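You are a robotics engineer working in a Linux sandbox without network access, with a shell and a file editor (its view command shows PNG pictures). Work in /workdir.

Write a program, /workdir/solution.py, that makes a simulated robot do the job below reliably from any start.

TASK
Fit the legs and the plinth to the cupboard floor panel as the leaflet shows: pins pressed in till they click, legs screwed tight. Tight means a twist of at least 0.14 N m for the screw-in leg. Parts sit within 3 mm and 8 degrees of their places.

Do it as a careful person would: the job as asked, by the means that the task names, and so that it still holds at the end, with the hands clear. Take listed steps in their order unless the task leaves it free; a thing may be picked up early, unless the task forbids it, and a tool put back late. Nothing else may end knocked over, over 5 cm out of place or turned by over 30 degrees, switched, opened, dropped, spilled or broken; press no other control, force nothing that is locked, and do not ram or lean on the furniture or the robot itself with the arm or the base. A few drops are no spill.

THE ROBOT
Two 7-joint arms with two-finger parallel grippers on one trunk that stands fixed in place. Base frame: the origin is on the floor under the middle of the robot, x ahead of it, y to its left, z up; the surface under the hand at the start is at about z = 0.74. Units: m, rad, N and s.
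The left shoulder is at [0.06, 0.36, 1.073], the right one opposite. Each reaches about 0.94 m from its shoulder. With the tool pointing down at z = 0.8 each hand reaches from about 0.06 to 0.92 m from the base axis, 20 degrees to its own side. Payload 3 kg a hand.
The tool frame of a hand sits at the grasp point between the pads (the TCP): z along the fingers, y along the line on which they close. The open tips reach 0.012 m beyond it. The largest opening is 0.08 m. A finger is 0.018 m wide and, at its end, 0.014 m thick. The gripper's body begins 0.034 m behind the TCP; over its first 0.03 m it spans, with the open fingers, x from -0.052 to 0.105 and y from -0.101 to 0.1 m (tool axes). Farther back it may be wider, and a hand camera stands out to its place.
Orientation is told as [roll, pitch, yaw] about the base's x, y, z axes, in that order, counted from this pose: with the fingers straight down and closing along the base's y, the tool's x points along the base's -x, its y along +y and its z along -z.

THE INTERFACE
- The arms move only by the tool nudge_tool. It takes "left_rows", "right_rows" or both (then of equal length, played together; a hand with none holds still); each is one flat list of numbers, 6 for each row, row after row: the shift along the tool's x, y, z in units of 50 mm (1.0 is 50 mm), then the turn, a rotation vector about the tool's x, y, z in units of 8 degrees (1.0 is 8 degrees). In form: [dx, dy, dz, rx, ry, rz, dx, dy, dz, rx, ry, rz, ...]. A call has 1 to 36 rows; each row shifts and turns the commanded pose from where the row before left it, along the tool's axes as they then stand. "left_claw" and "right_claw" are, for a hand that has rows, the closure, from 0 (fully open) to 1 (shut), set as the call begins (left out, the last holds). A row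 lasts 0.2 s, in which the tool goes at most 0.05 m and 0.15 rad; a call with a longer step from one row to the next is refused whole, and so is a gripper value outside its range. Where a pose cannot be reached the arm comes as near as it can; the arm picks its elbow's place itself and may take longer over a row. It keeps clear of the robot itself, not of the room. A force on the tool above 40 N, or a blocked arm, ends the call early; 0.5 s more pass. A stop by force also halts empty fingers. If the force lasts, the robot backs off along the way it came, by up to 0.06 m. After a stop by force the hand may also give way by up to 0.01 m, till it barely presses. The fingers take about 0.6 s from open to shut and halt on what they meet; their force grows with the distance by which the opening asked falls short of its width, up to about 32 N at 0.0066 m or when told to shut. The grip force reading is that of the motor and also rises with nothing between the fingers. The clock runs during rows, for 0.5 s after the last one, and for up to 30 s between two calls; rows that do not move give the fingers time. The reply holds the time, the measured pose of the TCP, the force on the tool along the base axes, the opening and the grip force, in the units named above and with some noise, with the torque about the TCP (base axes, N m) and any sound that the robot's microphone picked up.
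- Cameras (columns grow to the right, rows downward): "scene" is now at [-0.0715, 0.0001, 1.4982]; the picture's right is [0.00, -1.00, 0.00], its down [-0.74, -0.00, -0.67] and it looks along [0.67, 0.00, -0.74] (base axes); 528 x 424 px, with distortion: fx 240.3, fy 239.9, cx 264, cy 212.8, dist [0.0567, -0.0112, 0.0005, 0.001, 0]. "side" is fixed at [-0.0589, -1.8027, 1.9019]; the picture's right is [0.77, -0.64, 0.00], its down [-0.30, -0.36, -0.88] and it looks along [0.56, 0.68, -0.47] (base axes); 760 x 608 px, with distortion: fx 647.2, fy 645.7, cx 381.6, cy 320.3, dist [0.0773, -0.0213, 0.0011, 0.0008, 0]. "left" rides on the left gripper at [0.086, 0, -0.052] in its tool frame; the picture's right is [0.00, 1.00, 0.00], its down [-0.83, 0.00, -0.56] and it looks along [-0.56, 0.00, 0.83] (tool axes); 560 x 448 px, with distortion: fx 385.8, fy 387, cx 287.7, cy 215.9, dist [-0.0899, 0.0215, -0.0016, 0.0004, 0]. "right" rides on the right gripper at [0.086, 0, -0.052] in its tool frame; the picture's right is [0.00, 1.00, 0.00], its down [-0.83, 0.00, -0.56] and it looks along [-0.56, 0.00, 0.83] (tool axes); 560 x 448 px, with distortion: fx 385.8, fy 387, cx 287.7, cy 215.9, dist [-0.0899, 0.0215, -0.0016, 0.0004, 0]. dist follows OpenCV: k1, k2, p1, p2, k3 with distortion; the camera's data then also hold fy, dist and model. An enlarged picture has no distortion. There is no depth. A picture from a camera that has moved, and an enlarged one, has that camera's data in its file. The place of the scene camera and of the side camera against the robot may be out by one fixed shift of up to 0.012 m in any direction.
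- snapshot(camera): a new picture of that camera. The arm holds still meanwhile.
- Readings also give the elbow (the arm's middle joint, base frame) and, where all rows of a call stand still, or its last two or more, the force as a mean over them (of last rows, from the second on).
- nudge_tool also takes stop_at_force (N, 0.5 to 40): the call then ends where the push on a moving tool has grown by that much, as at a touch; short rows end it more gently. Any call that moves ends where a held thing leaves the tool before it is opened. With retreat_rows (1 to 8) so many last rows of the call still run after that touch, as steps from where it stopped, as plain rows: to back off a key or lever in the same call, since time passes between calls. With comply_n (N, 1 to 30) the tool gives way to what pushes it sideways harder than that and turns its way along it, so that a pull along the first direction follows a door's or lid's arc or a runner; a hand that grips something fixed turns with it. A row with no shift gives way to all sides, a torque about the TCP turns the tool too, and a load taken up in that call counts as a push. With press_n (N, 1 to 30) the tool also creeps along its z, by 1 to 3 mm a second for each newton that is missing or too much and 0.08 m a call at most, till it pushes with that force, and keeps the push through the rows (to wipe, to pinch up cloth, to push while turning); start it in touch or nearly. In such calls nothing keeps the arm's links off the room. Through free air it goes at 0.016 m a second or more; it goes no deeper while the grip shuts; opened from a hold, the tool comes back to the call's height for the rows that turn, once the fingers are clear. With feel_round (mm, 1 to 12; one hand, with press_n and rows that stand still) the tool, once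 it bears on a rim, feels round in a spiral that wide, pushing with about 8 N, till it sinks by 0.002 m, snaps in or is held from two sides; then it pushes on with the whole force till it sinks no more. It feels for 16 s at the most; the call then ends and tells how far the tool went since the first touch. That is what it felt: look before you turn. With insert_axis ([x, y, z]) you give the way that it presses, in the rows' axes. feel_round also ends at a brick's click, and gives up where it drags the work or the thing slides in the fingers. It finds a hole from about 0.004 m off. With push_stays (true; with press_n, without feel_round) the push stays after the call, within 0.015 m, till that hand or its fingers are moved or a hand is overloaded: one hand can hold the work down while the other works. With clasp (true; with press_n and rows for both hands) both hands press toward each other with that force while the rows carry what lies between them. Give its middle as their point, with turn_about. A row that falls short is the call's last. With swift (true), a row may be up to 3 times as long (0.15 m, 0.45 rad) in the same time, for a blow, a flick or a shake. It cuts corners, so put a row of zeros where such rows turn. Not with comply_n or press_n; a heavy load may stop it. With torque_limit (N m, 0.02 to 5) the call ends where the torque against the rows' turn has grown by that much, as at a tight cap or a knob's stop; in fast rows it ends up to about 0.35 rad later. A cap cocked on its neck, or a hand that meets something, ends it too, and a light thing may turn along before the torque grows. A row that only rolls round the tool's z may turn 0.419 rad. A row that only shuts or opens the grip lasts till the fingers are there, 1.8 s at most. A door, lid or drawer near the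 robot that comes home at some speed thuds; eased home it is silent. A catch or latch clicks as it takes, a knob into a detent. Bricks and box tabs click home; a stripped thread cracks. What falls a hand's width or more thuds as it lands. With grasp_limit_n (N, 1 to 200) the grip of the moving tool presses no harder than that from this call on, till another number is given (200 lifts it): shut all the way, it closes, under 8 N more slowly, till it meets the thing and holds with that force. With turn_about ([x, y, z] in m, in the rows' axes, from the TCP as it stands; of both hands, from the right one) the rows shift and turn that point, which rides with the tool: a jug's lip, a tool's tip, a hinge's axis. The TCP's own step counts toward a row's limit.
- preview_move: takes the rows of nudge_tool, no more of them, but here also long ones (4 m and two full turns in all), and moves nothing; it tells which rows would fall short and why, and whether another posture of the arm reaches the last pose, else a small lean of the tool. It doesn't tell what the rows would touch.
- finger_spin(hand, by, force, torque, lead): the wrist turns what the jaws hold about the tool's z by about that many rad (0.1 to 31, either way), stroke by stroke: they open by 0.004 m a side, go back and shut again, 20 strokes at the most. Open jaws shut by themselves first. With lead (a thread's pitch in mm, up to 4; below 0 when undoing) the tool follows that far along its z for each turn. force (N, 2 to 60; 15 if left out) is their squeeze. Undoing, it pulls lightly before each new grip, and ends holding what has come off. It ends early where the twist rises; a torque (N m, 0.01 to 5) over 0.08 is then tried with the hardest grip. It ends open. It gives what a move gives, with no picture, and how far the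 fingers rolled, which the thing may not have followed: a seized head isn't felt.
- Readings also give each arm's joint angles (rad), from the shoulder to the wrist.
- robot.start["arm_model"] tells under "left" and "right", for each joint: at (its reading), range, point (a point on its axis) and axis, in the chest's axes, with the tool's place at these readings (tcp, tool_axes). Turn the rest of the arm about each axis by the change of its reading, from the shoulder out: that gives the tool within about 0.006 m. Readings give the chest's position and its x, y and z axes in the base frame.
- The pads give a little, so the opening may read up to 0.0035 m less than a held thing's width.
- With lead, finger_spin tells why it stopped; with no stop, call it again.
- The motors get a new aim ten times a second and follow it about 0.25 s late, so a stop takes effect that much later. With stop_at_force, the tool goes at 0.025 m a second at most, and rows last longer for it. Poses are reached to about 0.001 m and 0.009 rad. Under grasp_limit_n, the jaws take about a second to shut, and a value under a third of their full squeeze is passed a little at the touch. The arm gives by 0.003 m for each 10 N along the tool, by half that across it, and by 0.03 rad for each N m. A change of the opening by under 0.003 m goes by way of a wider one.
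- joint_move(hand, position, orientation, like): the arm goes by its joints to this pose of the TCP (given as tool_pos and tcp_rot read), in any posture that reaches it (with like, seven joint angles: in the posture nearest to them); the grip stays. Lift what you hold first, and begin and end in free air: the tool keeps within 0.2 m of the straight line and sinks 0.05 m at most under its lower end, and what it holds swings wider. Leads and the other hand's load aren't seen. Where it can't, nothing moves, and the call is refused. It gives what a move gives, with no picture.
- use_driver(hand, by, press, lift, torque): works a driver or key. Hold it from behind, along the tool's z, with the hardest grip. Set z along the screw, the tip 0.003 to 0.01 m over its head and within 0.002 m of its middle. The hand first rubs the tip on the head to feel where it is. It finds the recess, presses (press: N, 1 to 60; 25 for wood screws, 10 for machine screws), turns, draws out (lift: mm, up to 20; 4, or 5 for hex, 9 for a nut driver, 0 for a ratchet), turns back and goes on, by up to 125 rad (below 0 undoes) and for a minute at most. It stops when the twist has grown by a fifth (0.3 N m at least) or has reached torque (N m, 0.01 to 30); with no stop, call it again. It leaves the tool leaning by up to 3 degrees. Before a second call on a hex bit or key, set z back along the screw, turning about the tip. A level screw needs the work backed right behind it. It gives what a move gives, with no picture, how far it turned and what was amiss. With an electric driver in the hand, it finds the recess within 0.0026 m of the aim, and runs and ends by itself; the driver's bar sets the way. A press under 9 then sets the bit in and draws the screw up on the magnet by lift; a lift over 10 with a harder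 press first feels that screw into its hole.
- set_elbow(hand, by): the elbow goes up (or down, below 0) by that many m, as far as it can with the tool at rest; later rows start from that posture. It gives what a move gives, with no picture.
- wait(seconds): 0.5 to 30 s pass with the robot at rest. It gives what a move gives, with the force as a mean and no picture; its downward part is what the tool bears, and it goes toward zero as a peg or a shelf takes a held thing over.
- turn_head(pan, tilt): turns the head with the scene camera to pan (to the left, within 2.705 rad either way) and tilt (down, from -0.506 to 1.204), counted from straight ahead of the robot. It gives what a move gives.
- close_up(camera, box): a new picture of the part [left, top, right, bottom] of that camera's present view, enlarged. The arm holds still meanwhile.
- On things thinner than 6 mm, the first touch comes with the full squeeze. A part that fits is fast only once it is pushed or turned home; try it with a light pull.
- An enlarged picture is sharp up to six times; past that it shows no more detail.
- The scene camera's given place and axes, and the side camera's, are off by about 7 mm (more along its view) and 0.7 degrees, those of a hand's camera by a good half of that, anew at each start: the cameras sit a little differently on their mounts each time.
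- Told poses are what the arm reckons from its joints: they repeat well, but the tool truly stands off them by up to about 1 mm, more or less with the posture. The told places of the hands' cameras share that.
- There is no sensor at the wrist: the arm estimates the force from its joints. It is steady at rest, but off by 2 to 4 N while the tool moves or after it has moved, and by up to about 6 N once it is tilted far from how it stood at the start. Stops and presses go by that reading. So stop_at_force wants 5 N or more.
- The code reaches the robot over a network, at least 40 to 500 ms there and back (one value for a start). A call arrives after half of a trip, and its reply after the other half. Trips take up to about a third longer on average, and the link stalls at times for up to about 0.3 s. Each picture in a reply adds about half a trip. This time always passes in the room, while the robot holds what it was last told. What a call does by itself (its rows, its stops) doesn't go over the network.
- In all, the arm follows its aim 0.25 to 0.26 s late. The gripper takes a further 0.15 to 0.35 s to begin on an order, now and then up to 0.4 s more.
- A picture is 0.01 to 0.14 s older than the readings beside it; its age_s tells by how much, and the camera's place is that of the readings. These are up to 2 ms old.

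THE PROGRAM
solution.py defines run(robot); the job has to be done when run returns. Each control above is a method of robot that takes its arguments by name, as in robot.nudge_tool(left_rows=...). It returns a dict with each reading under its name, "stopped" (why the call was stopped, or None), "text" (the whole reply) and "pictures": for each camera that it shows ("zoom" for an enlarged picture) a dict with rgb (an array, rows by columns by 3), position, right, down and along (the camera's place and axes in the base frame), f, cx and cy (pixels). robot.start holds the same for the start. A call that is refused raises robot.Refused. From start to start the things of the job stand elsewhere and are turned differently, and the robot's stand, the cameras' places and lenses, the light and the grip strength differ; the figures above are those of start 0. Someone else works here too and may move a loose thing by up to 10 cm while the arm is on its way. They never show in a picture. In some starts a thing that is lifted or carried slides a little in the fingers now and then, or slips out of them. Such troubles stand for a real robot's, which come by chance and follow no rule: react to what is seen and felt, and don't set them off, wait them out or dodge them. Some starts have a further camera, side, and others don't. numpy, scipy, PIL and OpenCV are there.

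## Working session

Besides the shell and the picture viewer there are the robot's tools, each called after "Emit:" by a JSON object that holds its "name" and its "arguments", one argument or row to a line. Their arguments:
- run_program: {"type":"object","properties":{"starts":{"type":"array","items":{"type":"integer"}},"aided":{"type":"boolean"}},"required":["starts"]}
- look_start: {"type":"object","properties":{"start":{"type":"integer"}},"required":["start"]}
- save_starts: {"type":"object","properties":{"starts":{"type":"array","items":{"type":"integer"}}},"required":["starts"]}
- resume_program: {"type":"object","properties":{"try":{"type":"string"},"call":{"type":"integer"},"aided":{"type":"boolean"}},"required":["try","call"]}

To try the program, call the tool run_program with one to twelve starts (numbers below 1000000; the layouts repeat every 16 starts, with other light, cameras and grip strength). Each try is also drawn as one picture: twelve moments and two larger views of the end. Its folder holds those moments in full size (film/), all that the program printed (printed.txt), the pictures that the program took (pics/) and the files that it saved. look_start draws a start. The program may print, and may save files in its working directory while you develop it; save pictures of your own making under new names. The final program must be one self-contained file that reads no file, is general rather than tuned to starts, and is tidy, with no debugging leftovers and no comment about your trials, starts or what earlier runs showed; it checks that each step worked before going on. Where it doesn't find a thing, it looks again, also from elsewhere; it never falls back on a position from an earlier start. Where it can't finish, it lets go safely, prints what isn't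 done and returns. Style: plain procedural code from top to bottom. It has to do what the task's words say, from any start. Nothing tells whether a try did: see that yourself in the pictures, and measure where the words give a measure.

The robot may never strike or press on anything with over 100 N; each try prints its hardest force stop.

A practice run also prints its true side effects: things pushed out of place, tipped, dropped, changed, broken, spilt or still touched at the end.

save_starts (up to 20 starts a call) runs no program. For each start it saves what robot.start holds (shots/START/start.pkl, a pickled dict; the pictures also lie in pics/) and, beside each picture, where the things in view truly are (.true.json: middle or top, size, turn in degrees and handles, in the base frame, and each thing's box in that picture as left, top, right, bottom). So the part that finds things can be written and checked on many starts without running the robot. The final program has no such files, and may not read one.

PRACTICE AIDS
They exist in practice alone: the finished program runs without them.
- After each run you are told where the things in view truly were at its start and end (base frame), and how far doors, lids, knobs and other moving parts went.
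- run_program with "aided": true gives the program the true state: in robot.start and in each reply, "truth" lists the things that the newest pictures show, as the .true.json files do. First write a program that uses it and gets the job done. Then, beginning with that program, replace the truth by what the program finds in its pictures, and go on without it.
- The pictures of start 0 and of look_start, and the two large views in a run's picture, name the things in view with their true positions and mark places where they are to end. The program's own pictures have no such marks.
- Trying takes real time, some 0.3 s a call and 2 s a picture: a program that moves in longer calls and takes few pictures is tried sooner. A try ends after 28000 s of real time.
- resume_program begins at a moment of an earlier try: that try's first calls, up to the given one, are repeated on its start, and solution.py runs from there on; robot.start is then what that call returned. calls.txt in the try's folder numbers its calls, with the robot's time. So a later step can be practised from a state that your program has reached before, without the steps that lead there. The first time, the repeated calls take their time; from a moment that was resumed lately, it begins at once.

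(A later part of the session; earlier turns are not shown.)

View /workdir/v/a.png

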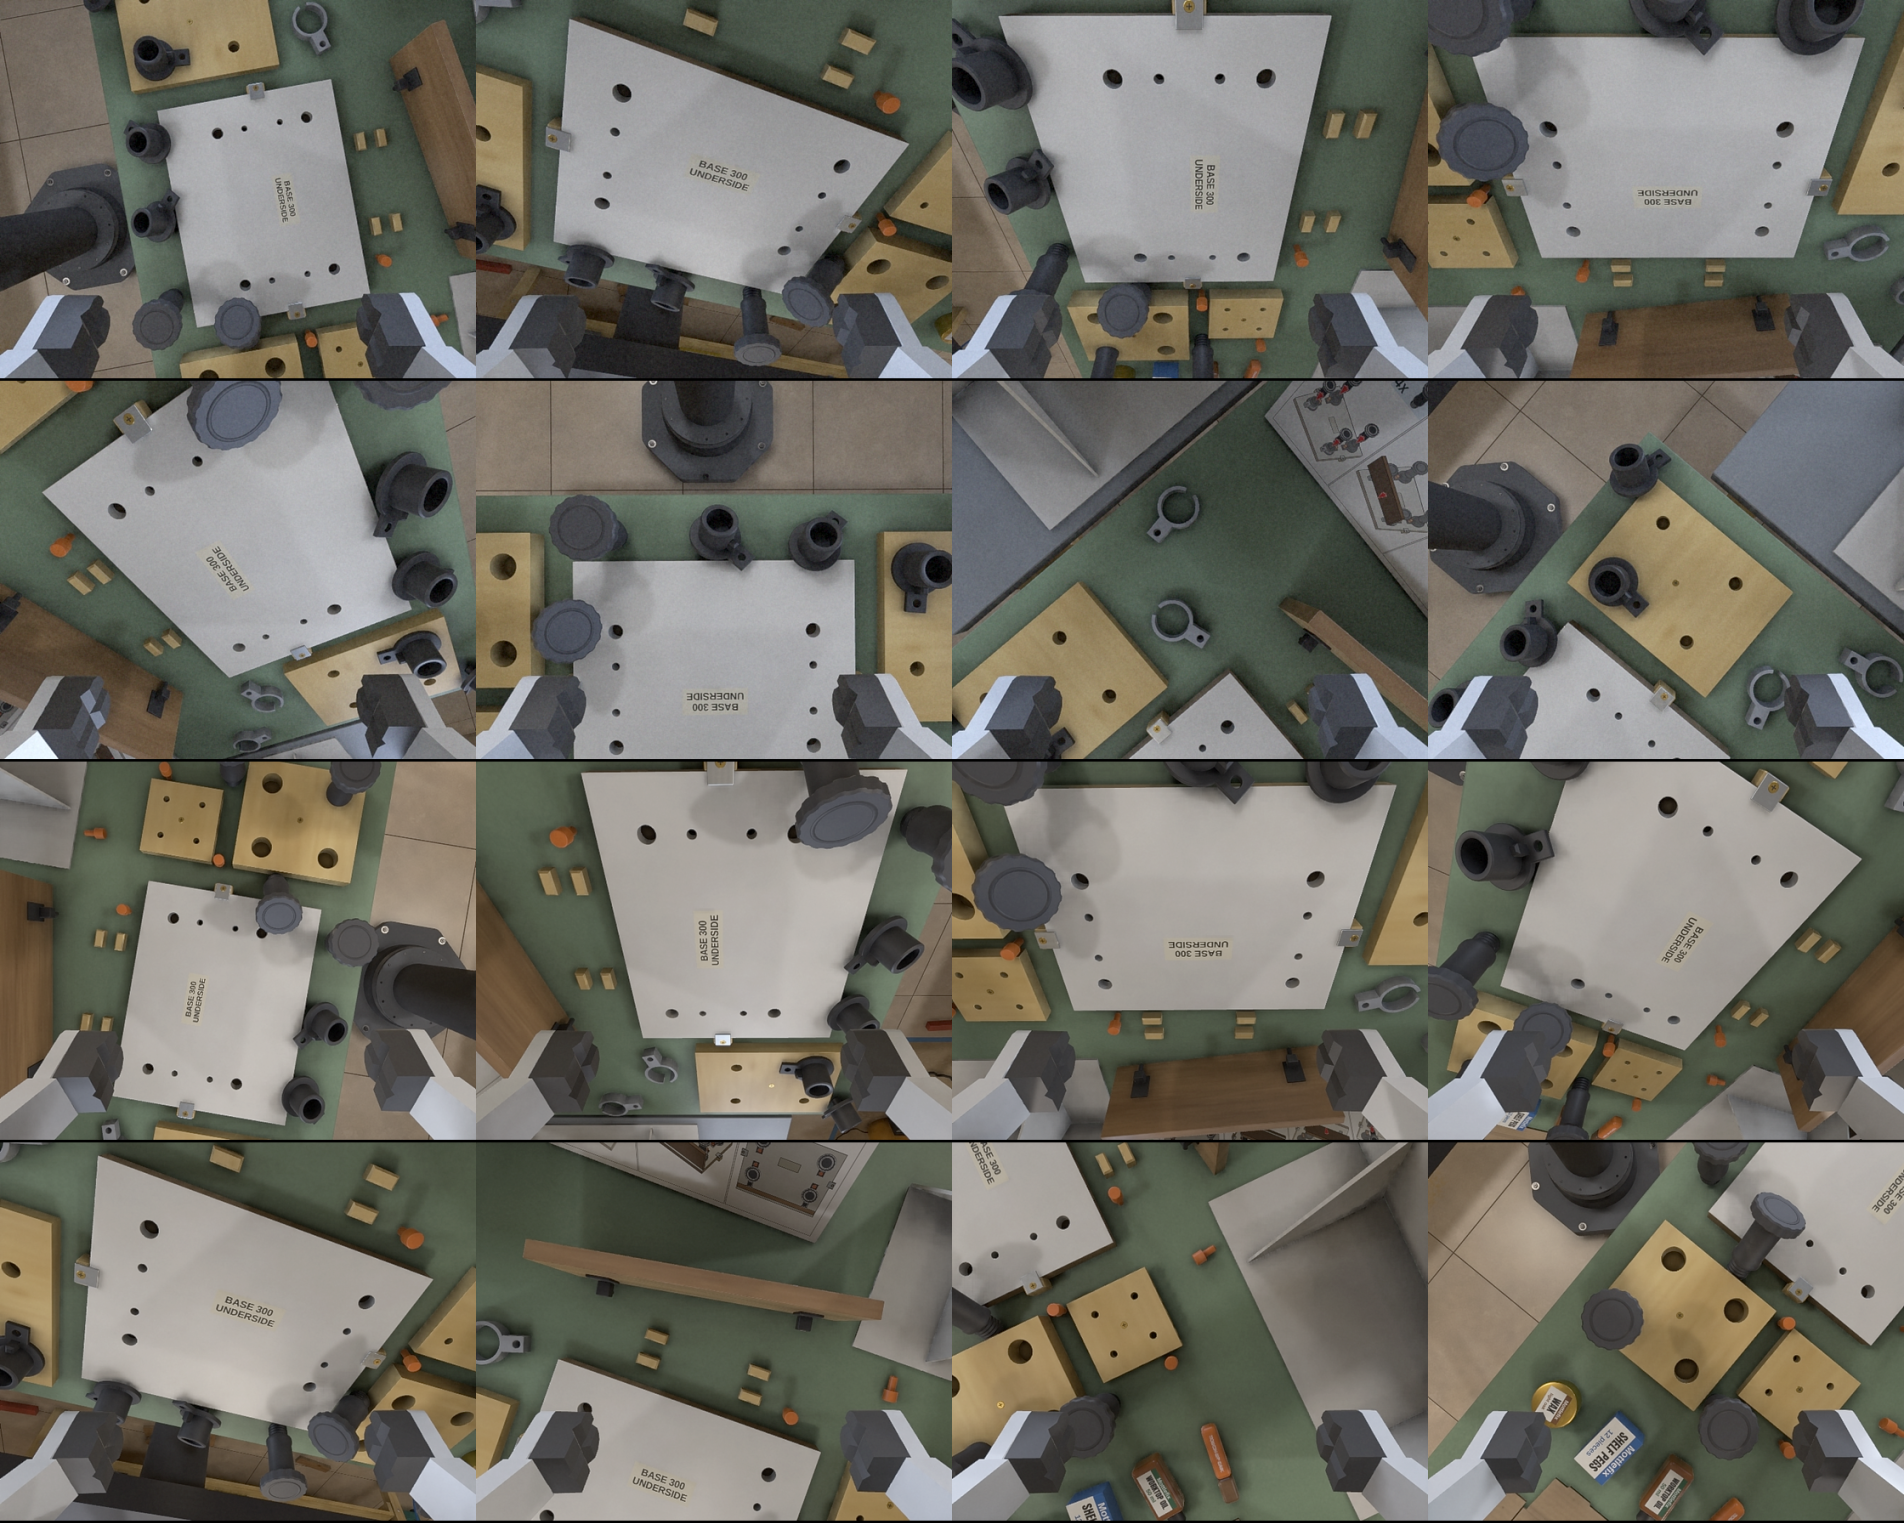

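Emit:
{"name": "run_program", "arguments": {
  "starts": [1,2,3,4,6,7,8,9,10,11,12,13],
  "aided": true
}}

```text
start 1: the program ran to its end; ended at 72 s after 36 calls; force stops 0; side effects: none; picture: runs/009_start1/film.png
truly, at the start (base frame, m): leg socket middle [0.525, 0.286, 0.767], turned -86.0 degrees; leg socket middle [0.479, 0.112, 0.765], turned -73.0 degrees; leg socket middle [0.832, 0.209, 0.762], turned 39.0 degrees; leg socket middle [0.594, 0.148, 0.769], turned -103.0 degrees; grey ring clip middle [0.855, 0.299, 0.747], turned -93.0 degrees; grey ring clip middle [0.73, 0.188, 0.747], turned -142.0 degrees; short oak plinth middle [0.797, -0.02, 0.789], turned -90.0 degrees; orange locking pin middle [0.707, -0.123, 0.759], turned -41.0 degrees; orange locking pin middle [0.837, -0.243, 0.754], turned -87.0 degrees; orange locking pin middle [0.695, -0.345, 0.754], turned -178.0 degrees; screw-in leg middle [0.459, -0.189, 0.784], turned -141.0 degrees; screw-in leg middle [0.812, -0.341, 0.784], turned 79.0 degrees; screw-in leg middle [0.681, -0.187, 0.784], turned 47.0 degrees; screw-in leg middle [0.6, -0.325, 0.789], turned -90.0 degrees; repair wax middle [0.51, -0.45, 0.751], turned -82.0 degrees; peg carton middle [0.59, -0.45, 0.753], turned -95.0 degrees
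truly, at the end (base frame, m): leg socket middle [0.525, 0.286, 0.767], turned -86.0 degrees; leg socket middle [0.479, 0.112, 0.765], turned -73.0 degrees; leg socket middle [0.832, 0.209, 0.762], turned 39.0 degrees; leg socket middle [0.594, 0.148, 0.769], turned -103.0 degrees; grey ring clip middle [0.855, 0.299, 0.747], turned -93.0 degrees; grey ring clip middle [0.73, 0.188, 0.747], turned -142.0 degrees; short oak plinth middle [0.797, -0.02, 0.789], turned -90.0 degrees; orange locking pin middle [0.707, -0.123, 0.759], turned -41.0 degrees; orange locking pin middle [0.837, -0.243, 0.754], turned -87.0 degrees; orange locking pin middle [0.695, -0.345, 0.754], turned -178.0 degrees; screw-in leg middle [0.459, -0.189, 0.784], turned -141.0 degrees; screw-in leg middle [0.812, -0.341, 0.784], turned 79.0 degrees; screw-in leg middle [0.681, -0.187, 0.784], turned 47.0 degrees; screw-in leg middle [0.6, -0.325, 0.789], turned -90.0 degrees; repair wax middle [0.51, -0.45, 0.751], turned -82.0 degrees; peg carton middle [0.59, -0.45, 0.753], turned -95.0 degrees
1 left cal90 0.52 [0.0005 0.0071] None
1 right cal-90 0.52 [0.0014 0.0041] None
took 58.45001149177551 (445, 560, 3) 357.5

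start 2: the program ran to its end; ended at 71 s after 36 calls; force stops 0; side effects: none; picture: runs/009_start2/film.png
truly, at the start (base frame, m): leg socket middle [0.475, 0.336, 0.767], turned -86.0 degrees; leg socket middle [0.437, 0.131, 0.767], turned -76.0 degrees; leg socket middle [0.583, 0.334, 0.767], turned -93.0 degrees; leg socket middle [0.582, 0.249, 0.767], turned -84.0 degrees; grey ring clip middle [0.767, 0.367, 0.747], turned 165.0 degrees; grey ring clip middle [0.766, 0.27, 0.747], turned -73.0 degrees; short oak plinth middle [0.747, 0.03, 0.789], turned -90.0 degrees; orange locking pin middle [0.77, -0.276, 0.754], turned 70.0 degrees; orange locking pin middle [0.396, -0.377, 0.754], turned 61.0 degrees; orange locking pin middle [0.702, 0.031, 0.754], turned -176.0 degrees; screw-in leg middle [0.46, -0.188, 0.789], turned -90.0 degrees; screw-in leg middle [0.46, -0.275, 0.789], turned -90.0 degrees; screw-in leg middle [0.442, -0.053, 0.784], turned 83.0 degrees; screw-in leg middle [0.634, -0.299, 0.784], turned 167.0 degrees; oil bottle middle [0.62, -0.403, 0.753], turned -86.0 degrees; peg carton middle [0.54, -0.4, 0.753], turned -95.0 degrees
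truly, at the end (base frame, m): leg socket middle [0.475, 0.336, 0.767], turned -86.0 degrees; leg socket middle [0.437, 0.131, 0.767], turned -76.0 degrees; leg socket middle [0.583, 0.334, 0.767], turned -93.0 degrees; leg socket middle [0.582, 0.249, 0.767], turned -84.0 degrees; grey ring clip middle [0.767, 0.367, 0.747], turned 165.0 degrees; grey ring clip middle [0.766, 0.27, 0.747], turned -73.0 degrees; short oak plinth middle [0.747, 0.03, 0.789], turned -90.0 degrees; orange locking pin middle [0.413, -0.124, 0.754], turned 171.0 degrees; orange locking pin middle [0.77, -0.276, 0.754], turned 70.0 degrees; orange locking pin middle [0.396, -0.377, 0.754], turned 61.0 degrees; orange locking pin middle [0.702, 0.031, 0.754], turned -176.0 degrees; screw-in leg middle [0.46, -0.188, 0.789], turned -90.0 degrees; screw-in leg middle [0.46, -0.275, 0.789], turned -90.0 degrees; screw-in leg middle [0.442, -0.053, 0.784], turned 83.0 degrees; screw-in leg middle [0.634, -0.299, 0.784], turned 167.0 degrees; repair wax middle [0.46, -0.4, 0.751], turned -82.0 degrees
2 left cal90 0.52 [0.0011 0.0047] None
2 right cal-90 0.79 [0.0005 0.0043] None
took 59.39632296562195 (445, 560, 3) 357.5

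start 3: the program ran to its end; ended at 70 s after 36 calls; force stops 0; side effects: none; picture: runs/009_start3/film.png
truly, at the start (base frame, m): leg socket middle [0.525, 0.286, 0.767], turned -86.0 degrees; leg socket middle [0.525, 0.197, 0.767], turned -95.0 degrees; leg socket middle [0.633, 0.284, 0.767], turned -93.0 degrees; leg socket middle [0.632, 0.199, 0.767], turned -84.0 degrees; grey ring clip middle [0.761, 0.229, 0.747], turned 131.0 degrees; grey ring clip middle [0.864, 0.205, 0.747], turned 180.0 degrees; short oak plinth middle [0.797, -0.02, 0.789], turned -90.0 degrees; orange locking pin middle [0.516, -0.32, 0.759], turned -9.0 degrees; orange locking pin middle [0.733, -0.196, 0.754], turned 71.0 degrees; orange locking pin middle [0.47, -0.101, 0.754], turned 24.0 degrees; screw-in leg middle [0.487, -0.159, 0.784], turned -171.0 degrees; screw-in leg middle [0.469, -0.038, 0.784], turned -107.0 degrees; screw-in leg middle [0.48, 0.065, 0.784], turned 50.0 degrees; screw-in leg middle [0.746, -0.341, 0.784], turned 99.0 degrees; repair wax middle [0.51, -0.45, 0.751], turned -82.0 degrees; peg carton middle [0.59, -0.45, 0.753], turned -95.0 degrees
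truly, at the end (base frame, m): leg socket middle [0.525, 0.286, 0.767], turned -86.0 degrees; leg socket middle [0.525, 0.197, 0.767], turned -95.0 degrees; leg socket middle [0.633, 0.284, 0.767], turned -93.0 degrees; leg socket middle [0.632, 0.199, 0.767], turned -84.0 degrees; grey ring clip middle [0.761, 0.229, 0.747], turned 131.0 degrees; grey ring clip middle [0.864, 0.205, 0.747], turned 180.0 degrees; short oak plinth middle [0.797, -0.02, 0.789], turned -90.0 degrees; orange locking pin middle [0.516, -0.32, 0.759], turned -9.0 degrees; orange locking pin middle [0.733, -0.196, 0.754], turned 71.0 degrees; orange locking pin middle [0.47, -0.101, 0.754], turned 24.0 degrees; screw-in leg middle [0.487, -0.159, 0.784], turned -171.0 degrees; screw-in leg middle [0.469, -0.038, 0.784], turned -107.0 degrees; screw-in leg middle [0.48, 0.065, 0.784], turned 50.0 degrees; screw-in leg middle [0.746, -0.341, 0.784], turned 99.0 degrees; repair wax middle [0.51, -0.45, 0.751], turned -82.0 degrees; peg carton middle [0.59, -0.45, 0.753], turned -95.0 degrees
3 left cal90 0.52 [0.0009 0.0053] None
3 right cal-90 0.52 [0.0006 0.0036] None
took 57.67498517036438 (445, 560, 3) 357.5

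start 4: the program ran to its end; ended at 69 s after 36 calls; force stops 0; side effects: none; picture: runs/009_start4/film.png
truly, at the start (base frame, m): leg socket middle [0.404, 0.201, 0.763], turned -162.0 degrees; leg socket middle [0.531, 0.108, 0.769], turned -47.0 degrees; leg socket middle [0.664, 0.158, 0.764], turned 65.0 degrees; leg socket middle [0.43, -0.048, 0.764], turned -142.0 degrees; grey ring clip middle [0.791, 0.16, 0.747], turned 57.0 degrees; grey ring clip middle [0.803, 0.28, 0.747], turned 104.0 degrees; short oak plinth middle [0.747, -0.07, 0.789], turned -90.0 degrees; orange locking pin middle [0.439, -0.435, 0.754], turned 107.0 degrees; orange locking pin middle [0.695, -0.244, 0.747], turned 175.0 degrees; orange locking pin middle [0.402, -0.265, 0.754], turned -9.0 degrees; screw-in leg middle [0.432, -0.181, 0.784], turned -56.0 degrees; screw-in leg middle [0.46, -0.375, 0.789], turned -90.0 degrees; screw-in leg middle [0.55, -0.288, 0.789], turned -90.0 degrees; screw-in leg middle [0.605, -0.37, 0.784], turned -51.0 degrees; repair wax middle [0.46, -0.5, 0.751], turned -82.0 degrees; peg carton middle [0.54, -0.5, 0.753], turned -95.0 degrees
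truly, at the end (base frame, m): leg socket middle [0.404, 0.201, 0.763], turned -162.0 degrees; leg socket middle [0.531, 0.108, 0.769], turned -47.0 degrees; leg socket middle [0.664, 0.158, 0.764], turned 65.0 degrees; leg socket middle [0.43, -0.048, 0.764], turned -142.0 degrees; grey ring clip middle [0.791, 0.16, 0.747], turned 57.0 degrees; grey ring clip middle [0.803, 0.28, 0.747], turned 104.0 degrees; short oak plinth middle [0.747, -0.07, 0.789], turned -90.0 degrees; orange locking pin middle [0.439, -0.435, 0.754], turned 107.0 degrees; orange locking pin middle [0.695, -0.244, 0.747], turned 175.0 degrees; orange locking pin middle [0.402, -0.265, 0.754], turned -9.0 degrees; screw-in leg middle [0.432, -0.181, 0.784], turned -56.0 degrees; screw-in leg middle [0.46, -0.375, 0.789], turned -90.0 degrees; screw-in leg middle [0.55, -0.288, 0.789], turned -90.0 degrees; screw-in leg middle [0.605, -0.37, 0.784], turned -51.0 degrees; repair wax middle [0.46, -0.5, 0.751], turned -82.0 degrees; peg carton middle [0.54, -0.5, 0.753], turned -95.0 degrees
4 left cal90 0.79 [0.0012 0.0058] None
4 right cal-90 0.52 [0.001  0.0069] None
took 55.81225776672363 (445, 560, 3) 357.5

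start 6: the program ran to its end; ended at 74 s after 36 calls; force stops 0; side effects: none; picture: runs/009_start6/film.png
truly, at the start (base frame, m): leg socket middle [0.474, 0.436, 0.767], turned -86.0 degrees; leg socket middle [0.43, 0.258, 0.761], turned 156.0 degrees; leg socket middle [0.58, 0.492, 0.762], turned -10.0 degrees; leg socket middle [0.638, 0.301, 0.769], turned 36.0 degrees; grey ring clip middle [0.698, 0.452, 0.747], turned -76.0 degrees; grey ring clip middle [0.784, 0.363, 0.747], turned -158.0 degrees; short oak plinth middle [0.747, 0.13, 0.789], turned -90.0 degrees; orange locking pin middle [0.611, -0.082, 0.754], turned -133.0 degrees; orange locking pin middle [0.744, -0.052, 0.754], turned 24.0 degrees; orange locking pin middle [0.816, 0.046, 0.754], turned 48.0 degrees; screw-in leg middle [0.545, -0.016, 0.776], turned 29.0 degrees; screw-in leg middle [0.609, -0.21, 0.784], turned 83.0 degrees; screw-in leg middle [0.736, -0.205, 0.784], turned 14.0 degrees; screw-in leg middle [0.417, 0.051, 0.784], turned 157.0 degrees; oil bottle middle [0.621, -0.303, 0.753], turned -86.0 degrees; touch-up pen middle [0.695, -0.303, 0.748], turned -97.0 degrees
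truly, at the end (base frame, m): leg socket middle [0.474, 0.436, 0.767], turned -86.0 degrees; leg socket middle [0.43, 0.258, 0.761], turned 156.0 degrees; leg socket middle [0.58, 0.492, 0.762], turned -10.0 degrees; leg socket middle [0.638, 0.301, 0.769], turned 36.0 degrees; grey ring clip middle [0.698, 0.452, 0.747], turned -76.0 degrees; grey ring clip middle [0.784, 0.363, 0.747], turned -158.0 degrees; short oak plinth middle [0.747, 0.13, 0.789], turned -90.0 degrees; orange locking pin middle [0.611, -0.082, 0.754], turned -133.0 degrees; orange locking pin middle [0.744, -0.052, 0.754], turned 24.0 degrees; orange locking pin middle [0.816, 0.046, 0.754], turned 48.0 degrees; screw-in leg middle [0.545, -0.016, 0.776], turned 29.0 degrees; screw-in leg middle [0.609, -0.21, 0.784], turned 83.0 degrees; screw-in leg middle [0.736, -0.205, 0.784], turned 14.0 degrees; screw-in leg middle [0.417, 0.051, 0.784], turned 157.0 degrees; spares box right front ear middle [0.484, -0.451, 0.741], turned to -0.0 degrees (shut 90.0, open 0.0); repair wax middle [0.46, -0.3, 0.751], turned -82.0 degrees
truly, parts that move: spares box right front ear turns from 90 (shut) to 0 (open) degrees: -0 at the start, -0 to -0 on the way, -0 at the end
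6 left cal90 0.52 [0.0005 0.0053] None
6 right cal-90 0.79 [0.0005 0.0033] None
6 right cal-160 0.3 [0.0014 0.0035] None
6 right farside 0.26 [0.0002 0.0049] None
took 50.79844045639038 (445, 560, 3) 357.5

start 7: the program ran to its end; ended at 68 s after 36 calls; force stops 0; side effects: none; picture: runs/009_start7/film.png
truly, at the start (base frame, m): leg socket middle [0.646, 0.079, 0.769], turned 129.0 degrees; leg socket middle [0.424, 0.089, 0.761], turned 88.0 degrees; leg socket middle [0.578, 0.36, 0.761], turned 10.0 degrees; leg socket middle [0.582, 0.199, 0.767], turned -84.0 degrees; grey ring clip middle [0.696, 0.219, 0.747], turned -55.0 degrees; grey ring clip middle [0.803, 0.228, 0.747], turned -68.0 degrees; short oak plinth middle [0.747, -0.02, 0.789], turned -90.0 degrees; orange locking pin middle [0.815, -0.072, 0.754], turned 157.0 degrees; orange locking pin middle [0.589, -0.378, 0.754], turned -8.0 degrees; orange locking pin middle [0.478, -0.381, 0.754], turned 37.0 degrees; orange locking pin middle [0.644, -0.372, 0.754], turned 165.0 degrees; screw-in leg middle [0.46, -0.238, 0.789], turned -90.0 degrees; screw-in leg middle [0.46, -0.325, 0.789], turned -90.0 degrees; screw-in leg middle [0.55, -0.238, 0.789], turned -90.0 degrees; screw-in leg middle [0.395, -0.133, 0.784], turned 153.0 degrees; peg carton middle [0.54, -0.45, 0.753], turned -95.0 degrees
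truly, at the end (base frame, m): leg socket middle [0.646, 0.079, 0.769], turned 129.0 degrees; leg socket middle [0.424, 0.089, 0.761], turned 88.0 degrees; leg socket middle [0.578, 0.36, 0.761], turned 10.0 degrees; leg socket middle [0.582, 0.199, 0.767], turned -84.0 degrees; grey ring clip middle [0.696, 0.219, 0.747], turned -55.0 degrees; grey ring clip middle [0.803, 0.228, 0.747], turned -68.0 degrees; short oak plinth middle [0.747, -0.02, 0.789], turned -90.0 degrees; orange locking pin middle [0.815, -0.072, 0.754], turned 157.0 degrees; orange locking pin middle [0.589, -0.378, 0.754], turned -8.0 degrees; orange locking pin middle [0.478, -0.381, 0.754], turned 37.0 degrees; orange locking pin middle [0.644, -0.372, 0.754], turned 165.0 degrees; screw-in leg middle [0.46, -0.238, 0.789], turned -90.0 degrees; screw-in leg middle [0.46, -0.325, 0.789], turned -90.0 degrees; screw-in leg middle [0.55, -0.238, 0.789], turned -90.0 degrees; screw-in leg middle [0.395, -0.133, 0.784], turned 153.0 degrees; repair wax middle [0.46, -0.45, 0.751], turned -82.0 degrees
7 left cal90 0.79 [0.0007 0.006 ] None
7 right cal-90 0.52 [0.0007 0.0057] None
took 57.50664281845093 (445, 560, 3) 357.5

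start 8: the program ran to its end; ended at 72 s after 36 calls; force stops 0; side effects: none; picture: runs/009_start8/film.png
truly, at the start (base frame, m): leg socket middle [0.376, -0.042, 0.762], turned -10.0 degrees; leg socket middle [0.387, 0.097, 0.768], turned 64.0 degrees; leg socket middle [0.533, 0.234, 0.767], turned -93.0 degrees; leg socket middle [0.622, 0.117, 0.761], turned -77.0 degrees; grey ring clip middle [0.638, 0.235, 0.747], turned 21.0 degrees; grey ring clip middle [0.749, 0.219, 0.747], turned 176.0 degrees; short oak plinth middle [0.697, -0.07, 0.789], turned -90.0 degrees; orange locking pin middle [0.376, -0.154, 0.754], turned -81.0 degrees; orange locking pin middle [0.726, -0.291, 0.754], turned -32.0 degrees; orange locking pin middle [0.58, -0.23, 0.754], turned 170.0 degrees; orange locking pin middle [0.696, -0.438, 0.754], turned -65.0 degrees; screw-in leg middle [0.41, -0.288, 0.789], turned -90.0 degrees; screw-in leg middle [0.41, -0.375, 0.789], turned -90.0 degrees; screw-in leg middle [0.5, -0.288, 0.789], turned -90.0 degrees; screw-in leg middle [0.5, -0.375, 0.789], turned -90.0 degrees; oil bottle middle [0.57, -0.503, 0.753], turned -86.0 degrees
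truly, at the end (base frame, m): leg socket middle [0.376, -0.042, 0.762], turned -10.0 degrees; leg socket middle [0.387, 0.097, 0.768], turned 64.0 degrees; leg socket middle [0.533, 0.234, 0.767], turned -93.0 degrees; leg socket middle [0.622, 0.117, 0.761], turned -77.0 degrees; grey ring clip middle [0.638, 0.235, 0.747], turned 21.0 degrees; grey ring clip middle [0.749, 0.219, 0.747], turned 176.0 degrees; short oak plinth middle [0.697, -0.07, 0.789], turned -90.0 degrees; orange locking pin middle [0.376, -0.154, 0.754], turned -81.0 degrees; orange locking pin middle [0.726, -0.291, 0.754], turned -32.0 degrees; orange locking pin middle [0.58, -0.23, 0.754], turned 170.0 degrees; orange locking pin middle [0.696, -0.438, 0.754], turned -65.0 degrees; screw-in leg middle [0.41, -0.288, 0.789], turned -90.0 degrees; screw-in leg middle [0.41, -0.375, 0.789], turned -90.0 degrees; screw-in leg middle [0.5, -0.288, 0.789], turned -90.0 degrees; screw-in leg middle [0.5, -0.375, 0.789], turned -90.0 degrees; repair wax middle [0.41, -0.5, 0.751], turned -82.0 degrees
8 left cal90 0.79 [0.0009 0.0067] None
8 right cal-90 0.52 [0.001  0.0081] None
took 59.8216290473938 (445, 560, 3) 357.5

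start 9: the program ran to its end; ended at 68 s after 36 calls; force stops 0; side effects: none; picture: runs/009_start9/film.png
truly, at the start (base frame, m): leg socket middle [0.525, 0.436, 0.767], turned -86.0 degrees; leg socket middle [0.525, 0.347, 0.767], turned -95.0 degrees; leg socket middle [0.633, 0.434, 0.767], turned -93.0 degrees; leg socket middle [0.755, 0.445, 0.762], turned 81.0 degrees; grey ring clip middle [0.761, 0.359, 0.747], turned 61.0 degrees; grey ring clip middle [0.862, 0.262, 0.747], turned 16.0 degrees; short oak plinth middle [0.797, 0.13, 0.789], turned -90.0 degrees; orange locking pin middle [0.463, 0.081, 0.754], turned -118.0 degrees; orange locking pin middle [0.68, -0.055, 0.754], turned -7.0 degrees; orange locking pin middle [0.808, -0.086, 0.754], turned 73.0 degrees; orange locking pin middle [0.445, -0.136, 0.754], turned 33.0 degrees; screw-in leg middle [0.51, -0.088, 0.789], turned -90.0 degrees; screw-in leg middle [0.755, -0.205, 0.784], turned 106.0 degrees; screw-in leg middle [0.551, -0.02, 0.776], turned 48.0 degrees; screw-in leg middle [0.491, -0.017, 0.784], turned -3.0 degrees; repair wax middle [0.51, -0.3, 0.751], turned -82.0 degrees
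truly, at the end (base frame, m): leg socket middle [0.525, 0.436, 0.767], turned -86.0 degrees; leg socket middle [0.525, 0.347, 0.767], turned -95.0 degrees; leg socket middle [0.633, 0.434, 0.767], turned -93.0 degrees; leg socket middle [0.755, 0.445, 0.762], turned 81.0 degrees; grey ring clip middle [0.761, 0.359, 0.747], turned 61.0 degrees; grey ring clip middle [0.862, 0.262, 0.747], turned 16.0 degrees; short oak plinth middle [0.797, 0.13, 0.789], turned -90.0 degrees; orange locking pin middle [0.68, -0.055, 0.754], turned -7.0 degrees; orange locking pin middle [0.808, -0.086, 0.754], turned 73.0 degrees; orange locking pin middle [0.445, -0.136, 0.754], turned 33.0 degrees; screw-in leg middle [0.51, -0.088, 0.789], turned -90.0 degrees; screw-in leg middle [0.755, -0.205, 0.784], turned 106.0 degrees; screw-in leg middle [0.551, -0.02, 0.776], turned 48.0 degrees; screw-in leg middle [0.491, -0.017, 0.784], turned -3.0 degrees; repair wax middle [0.51, -0.3, 0.751], turned -82.0 degrees; spares box right front ear middle [0.534, -0.451, 0.741], turned to -0.0 degrees (shut 90.0, open 0.0)
truly, parts that move: spares box right front ear turns from 90 (shut) to 0 (open) degrees: -0 at the start, -0 to -0 on the way, -0 at the end
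9 left cal90 0.52 [0.0009 0.0079] None
9 right cal-90 0.79 [0.0003 0.0026] None
9 right cal-160 0.3 [0.0005 0.0058] None
9 right farside 0.26 [0.0007 0.0021] None
took 55.74000096321106 (445, 560, 3) 357.5

start 10: the program ran to its end; ended at 73 s after 36 calls; force stops 0; side effects: none; picture: runs/009_start10/film.png
truly, at the start (base frame, m): leg socket middle [0.469, 0.146, 0.767], turned -8.0 degrees; leg socket middle [0.467, -0.041, 0.762], turned -13.0 degrees; leg socket middle [0.633, 0.284, 0.767], turned -93.0 degrees; leg socket middle [0.578, 0.139, 0.769], turned 100.0 degrees; grey ring clip middle [0.767, 0.27, 0.747], turned 104.0 degrees; grey ring clip middle [0.798, 0.195, 0.747], turned 93.0 degrees; short oak plinth middle [0.797, -0.02, 0.789], turned -90.0 degrees; orange locking pin middle [0.619, -0.384, 0.754], turned -121.0 degrees; orange locking pin middle [0.896, -0.089, 0.754], turned 97.0 degrees; orange locking pin middle [0.825, -0.237, 0.754], turned -159.0 degrees; screw-in leg middle [0.511, -0.189, 0.784], turned -134.0 degrees; screw-in leg middle [0.674, -0.335, 0.784], turned -175.0 degrees; screw-in leg middle [0.6, -0.238, 0.789], turned -90.0 degrees; screw-in leg middle [0.697, -0.189, 0.784], turned 97.0 degrees; repair wax middle [0.51, -0.45, 0.751], turned -82.0 degrees; peg carton middle [0.59, -0.45, 0.753], turned -95.0 degrees
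truly, at the end (base frame, m): leg socket middle [0.469, 0.146, 0.767], turned -8.0 degrees; leg socket middle [0.467, -0.041, 0.762], turned -13.0 degrees; leg socket middle [0.633, 0.284, 0.767], turned -93.0 degrees; leg socket middle [0.578, 0.139, 0.769], turned 100.0 degrees; grey ring clip middle [0.767, 0.27, 0.747], turned 104.0 degrees; grey ring clip middle [0.798, 0.195, 0.747], turned 93.0 degrees; short oak plinth middle [0.797, -0.02, 0.789], turned -90.0 degrees; orange locking pin middle [0.619, -0.384, 0.754], turned -121.0 degrees; orange locking pin middle [0.746, -0.366, 0.754], turned 142.0 degrees; orange locking pin middle [0.896, -0.089, 0.754], turned 97.0 degrees; orange locking pin middle [0.825, -0.237, 0.754], turned -159.0 degrees; screw-in leg middle [0.511, -0.189, 0.784], turned -134.0 degrees; screw-in leg middle [0.674, -0.335, 0.784], turned -175.0 degrees; screw-in leg middle [0.6, -0.238, 0.789], turned -90.0 degrees; screw-in leg middle [0.697, -0.189, 0.784], turned 97.0 degrees; repair wax middle [0.51, -0.45, 0.751], turned -82.0 degrees
10 left cal90 0.52 [0.0007 0.0074] None
10 right cal-90 0.52 [0.0006 0.0081] None
took 47.14265418052673 (445, 560, 3) 357.5

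start 11: the program ran to its end; ended at 70 s after 36 calls; force stops 0; side effects: none; picture: runs/009_start11/film.png
truly, at the start (base frame, m): leg socket middle [0.475, 0.436, 0.767], turned -86.0 degrees; leg socket middle [0.712, 0.195, 0.767], turned 169.0 degrees; leg socket middle [0.583, 0.434, 0.767], turned -93.0 degrees; leg socket middle [0.583, 0.349, 0.767], turned -84.0 degrees; grey ring clip middle [0.796, 0.439, 0.747], turned -169.0 degrees; grey ring clip middle [0.7, 0.32, 0.747], turned 126.0 degrees; short oak plinth middle [0.777, 0.23, 0.789], turned 89.0 degrees; orange locking pin middle [0.418, -0.008, 0.754], turned -162.0 degrees; orange locking pin middle [0.744, -0.119, 0.754], turned 75.0 degrees; orange locking pin middle [0.418, 0.059, 0.754], turned -143.0 degrees; orange locking pin middle [0.719, 0.013, 0.754], turned 86.0 degrees; screw-in leg middle [0.46, -0.088, 0.789], turned -90.0 degrees; screw-in leg middle [0.46, -0.175, 0.789], turned -90.0 degrees; screw-in leg middle [0.675, -0.194, 0.784], turned -135.0 degrees; screw-in leg middle [0.55, -0.175, 0.789], turned -90.0 degrees; repair wax middle [0.46, -0.3, 0.751], turned -82.0 degrees
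truly, at the end (base frame, m): leg socket middle [0.475, 0.436, 0.767], turned -86.0 degrees; leg socket middle [0.712, 0.195, 0.767], turned 169.0 degrees; leg socket middle [0.583, 0.434, 0.767], turned -93.0 degrees; leg socket middle [0.583, 0.349, 0.767], turned -84.0 degrees; grey ring clip middle [0.796, 0.439, 0.747], turned -169.0 degrees; grey ring clip middle [0.7, 0.32, 0.747], turned 126.0 degrees; short oak plinth middle [0.777, 0.23, 0.789], turned 89.0 degrees; orange locking pin middle [0.418, -0.008, 0.754], turned -162.0 degrees; orange locking pin middle [0.744, -0.119, 0.754], turned 75.0 degrees; orange locking pin middle [0.418, 0.059, 0.754], turned -143.0 degrees; orange locking pin middle [0.719, 0.013, 0.754], turned 86.0 degrees; screw-in leg middle [0.46, -0.088, 0.789], turned -90.0 degrees; screw-in leg middle [0.46, -0.175, 0.789], turned -90.0 degrees; screw-in leg middle [0.675, -0.194, 0.784], turned -135.0 degrees; screw-in leg middle [0.55, -0.175, 0.789], turned -90.0 degrees; spares box right front ear middle [0.484, -0.451, 0.741], turned to -0.0 degrees (shut 90.0, open 0.0)
truly, parts that move: spares box right front ear turns from 90 (shut) to 0 (open) degrees: -0 at the start, -0 to -0 on the way, -0 at the end
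11 left cal90 0.52 [0.0005 0.0044] None
11 right cal-90 0.79 [0.001  0.0046] None
11 right cal-160 0.3 [0.0007 0.0059] None
11 right farside 0.26 [0.0015 0.003 ] None
took 50.604243516922 (445, 560, 3) 357.5

start 12: the program ran to its end; ended at 71 s after 36 calls; force stops 0; side effects: none; picture: runs/009_start12/film.png
truly, at the start (base frame, m): leg socket middle [0.575, 0.336, 0.767], turned -86.0 degrees; leg socket middle [0.575, 0.247, 0.767], turned -95.0 degrees; leg socket middle [0.683, 0.334, 0.767], turned -93.0 degrees; leg socket middle [0.803, 0.331, 0.762], turned 98.0 degrees; grey ring clip middle [0.929, 0.232, 0.747], turned -118.0 degrees; grey ring clip middle [0.789, 0.257, 0.747], turned 87.0 degrees; short oak plinth middle [0.847, 0.03, 0.789], turned -90.0 degrees; orange locking pin middle [0.487, -0.123, 0.754], turned 114.0 degrees; orange locking pin middle [0.542, 0.034, 0.754], turned 24.0 degrees; orange locking pin middle [0.593, -0.144, 0.747], turned -12.0 degrees; orange locking pin middle [0.851, -0.231, 0.754], turned -41.0 degrees; screw-in leg middle [0.56, -0.188, 0.789], turned -90.0 degrees; screw-in leg middle [0.56, -0.275, 0.789], turned -90.0 degrees; screw-in leg middle [0.65, -0.188, 0.789], turned -90.0 degrees; screw-in leg middle [0.65, -0.275, 0.789], turned -90.0 degrees; repair wax middle [0.56, -0.4, 0.751], turned -82.0 degrees
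truly, at the end (base frame, m): leg socket middle [0.575, 0.336, 0.767], turned -86.0 degrees; leg socket middle [0.575, 0.247, 0.767], turned -95.0 degrees; leg socket middle [0.683, 0.334, 0.767], turned -93.0 degrees; leg socket middle [0.803, 0.331, 0.762], turned 98.0 degrees; grey ring clip middle [0.929, 0.232, 0.747], turned -118.0 degrees; grey ring clip middle [0.789, 0.257, 0.747], turned 87.0 degrees; short oak plinth middle [0.847, 0.03, 0.789], turned -90.0 degrees; orange locking pin middle [0.487, -0.123, 0.754], turned 114.0 degrees; orange locking pin middle [0.542, 0.034, 0.754], turned 24.0 degrees; orange locking pin middle [0.593, -0.144, 0.747], turned -12.0 degrees; orange locking pin middle [0.851, -0.231, 0.754], turned -41.0 degrees; screw-in leg middle [0.56, -0.188, 0.789], turned -90.0 degrees; screw-in leg middle [0.56, -0.275, 0.789], turned -90.0 degrees; screw-in leg middle [0.65, -0.188, 0.789], turned -90.0 degrees; screw-in leg middle [0.65, -0.275, 0.789], turned -90.0 degrees; repair wax middle [0.56, -0.4, 0.751], turned -82.0 degrees
12 left cal90 0.52 [0.0005 0.0079] None
12 right cal-90 0.52 [0.0012 0.0066] None
12 right cal-160 0.3 [0.0012 0.0052] None
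12 right farside 0.26 [0.0013 0.0045] None
took 58.33743238449097 (445, 560, 3) 357.5

start 13: the program ran to its end; ended at 79 s after 36 calls; force stops 0; side effects: none; picture: runs/009_start13/film.png
truly, at the start (base frame, m): leg socket middle [0.4, 0.254, 0.761], turned 179.0 degrees; leg socket middle [0.446, 0.092, 0.765], turned -48.0 degrees; leg socket middle [0.699, 0.204, 0.762], turned -48.0 degrees; leg socket middle [0.648, 0.027, 0.769], turned 147.0 degrees; grey ring clip middle [0.846, 0.031, 0.747], turned -164.0 degrees; grey ring clip middle [0.831, 0.171, 0.747], turned 7.0 degrees; short oak plinth middle [0.747, -0.07, 0.789], turned -90.0 degrees; orange locking pin middle [0.711, -0.076, 0.747], turned -80.0 degrees; orange locking pin middle [0.66, -0.232, 0.754], turned -68.0 degrees; screw-in leg middle [0.424, -0.165, 0.784], turned -30.0 degrees; screw-in leg middle [0.46, -0.375, 0.789], turned -90.0 degrees; screw-in leg middle [0.537, -0.242, 0.784], turned 45.0 degrees; screw-in leg middle [0.692, -0.394, 0.784], turned 157.0 degrees; peg carton middle [0.54, -0.5, 0.753], turned -95.0 degrees; oil bottle middle [0.621, -0.503, 0.753], turned -86.0 degrees; repair wax middle [0.46, -0.5, 0.751], turned -82.0 degrees
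truly, at the end (base frame, m): leg socket middle [0.4, 0.254, 0.761], turned 179.0 degrees; leg socket middle [0.446, 0.092, 0.765], turned -48.0 degrees; leg socket middle [0.699, 0.204, 0.762], turned -48.0 degrees; leg socket middle [0.648, 0.027, 0.769], turned 147.0 degrees; grey ring clip middle [0.846, 0.031, 0.747], turned -164.0 degrees; grey ring clip middle [0.831, 0.171, 0.747], turned 7.0 degrees; short oak plinth middle [0.747, -0.07, 0.789], turned -90.0 degrees; orange locking pin middle [0.711, -0.076, 0.747], turned -80.0 degrees; orange locking pin middle [0.403, -0.225, 0.754], turned -90.0 degrees; orange locking pin middle [0.66, -0.232, 0.754], turned -68.0 degrees; screw-in leg middle [0.424, -0.165, 0.784], turned -30.0 degrees; screw-in leg middle [0.46, -0.375, 0.789], turned -90.0 degrees; screw-in leg middle [0.537, -0.242, 0.784], turned 45.0 degrees; screw-in leg middle [0.692, -0.394, 0.784], turned 157.0 degrees; repair wax middle [0.46, -0.5, 0.751], turned -82.0 degrees; peg carton middle [0.54, -0.5, 0.753], turned -95.0 degrees
truly, parts that move: spares box right front ear turns from 90 (shut) to 0 (open) degrees: -0 at the start, -0 to -0 on the way, -0 at the end
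13 left cal90 0.79 [0.0009 0.002 ] None
13 right cal-90 0.52 [0.0008 0.0072] None
took 52.940025806427 (445, 560, 3) 357.5
```

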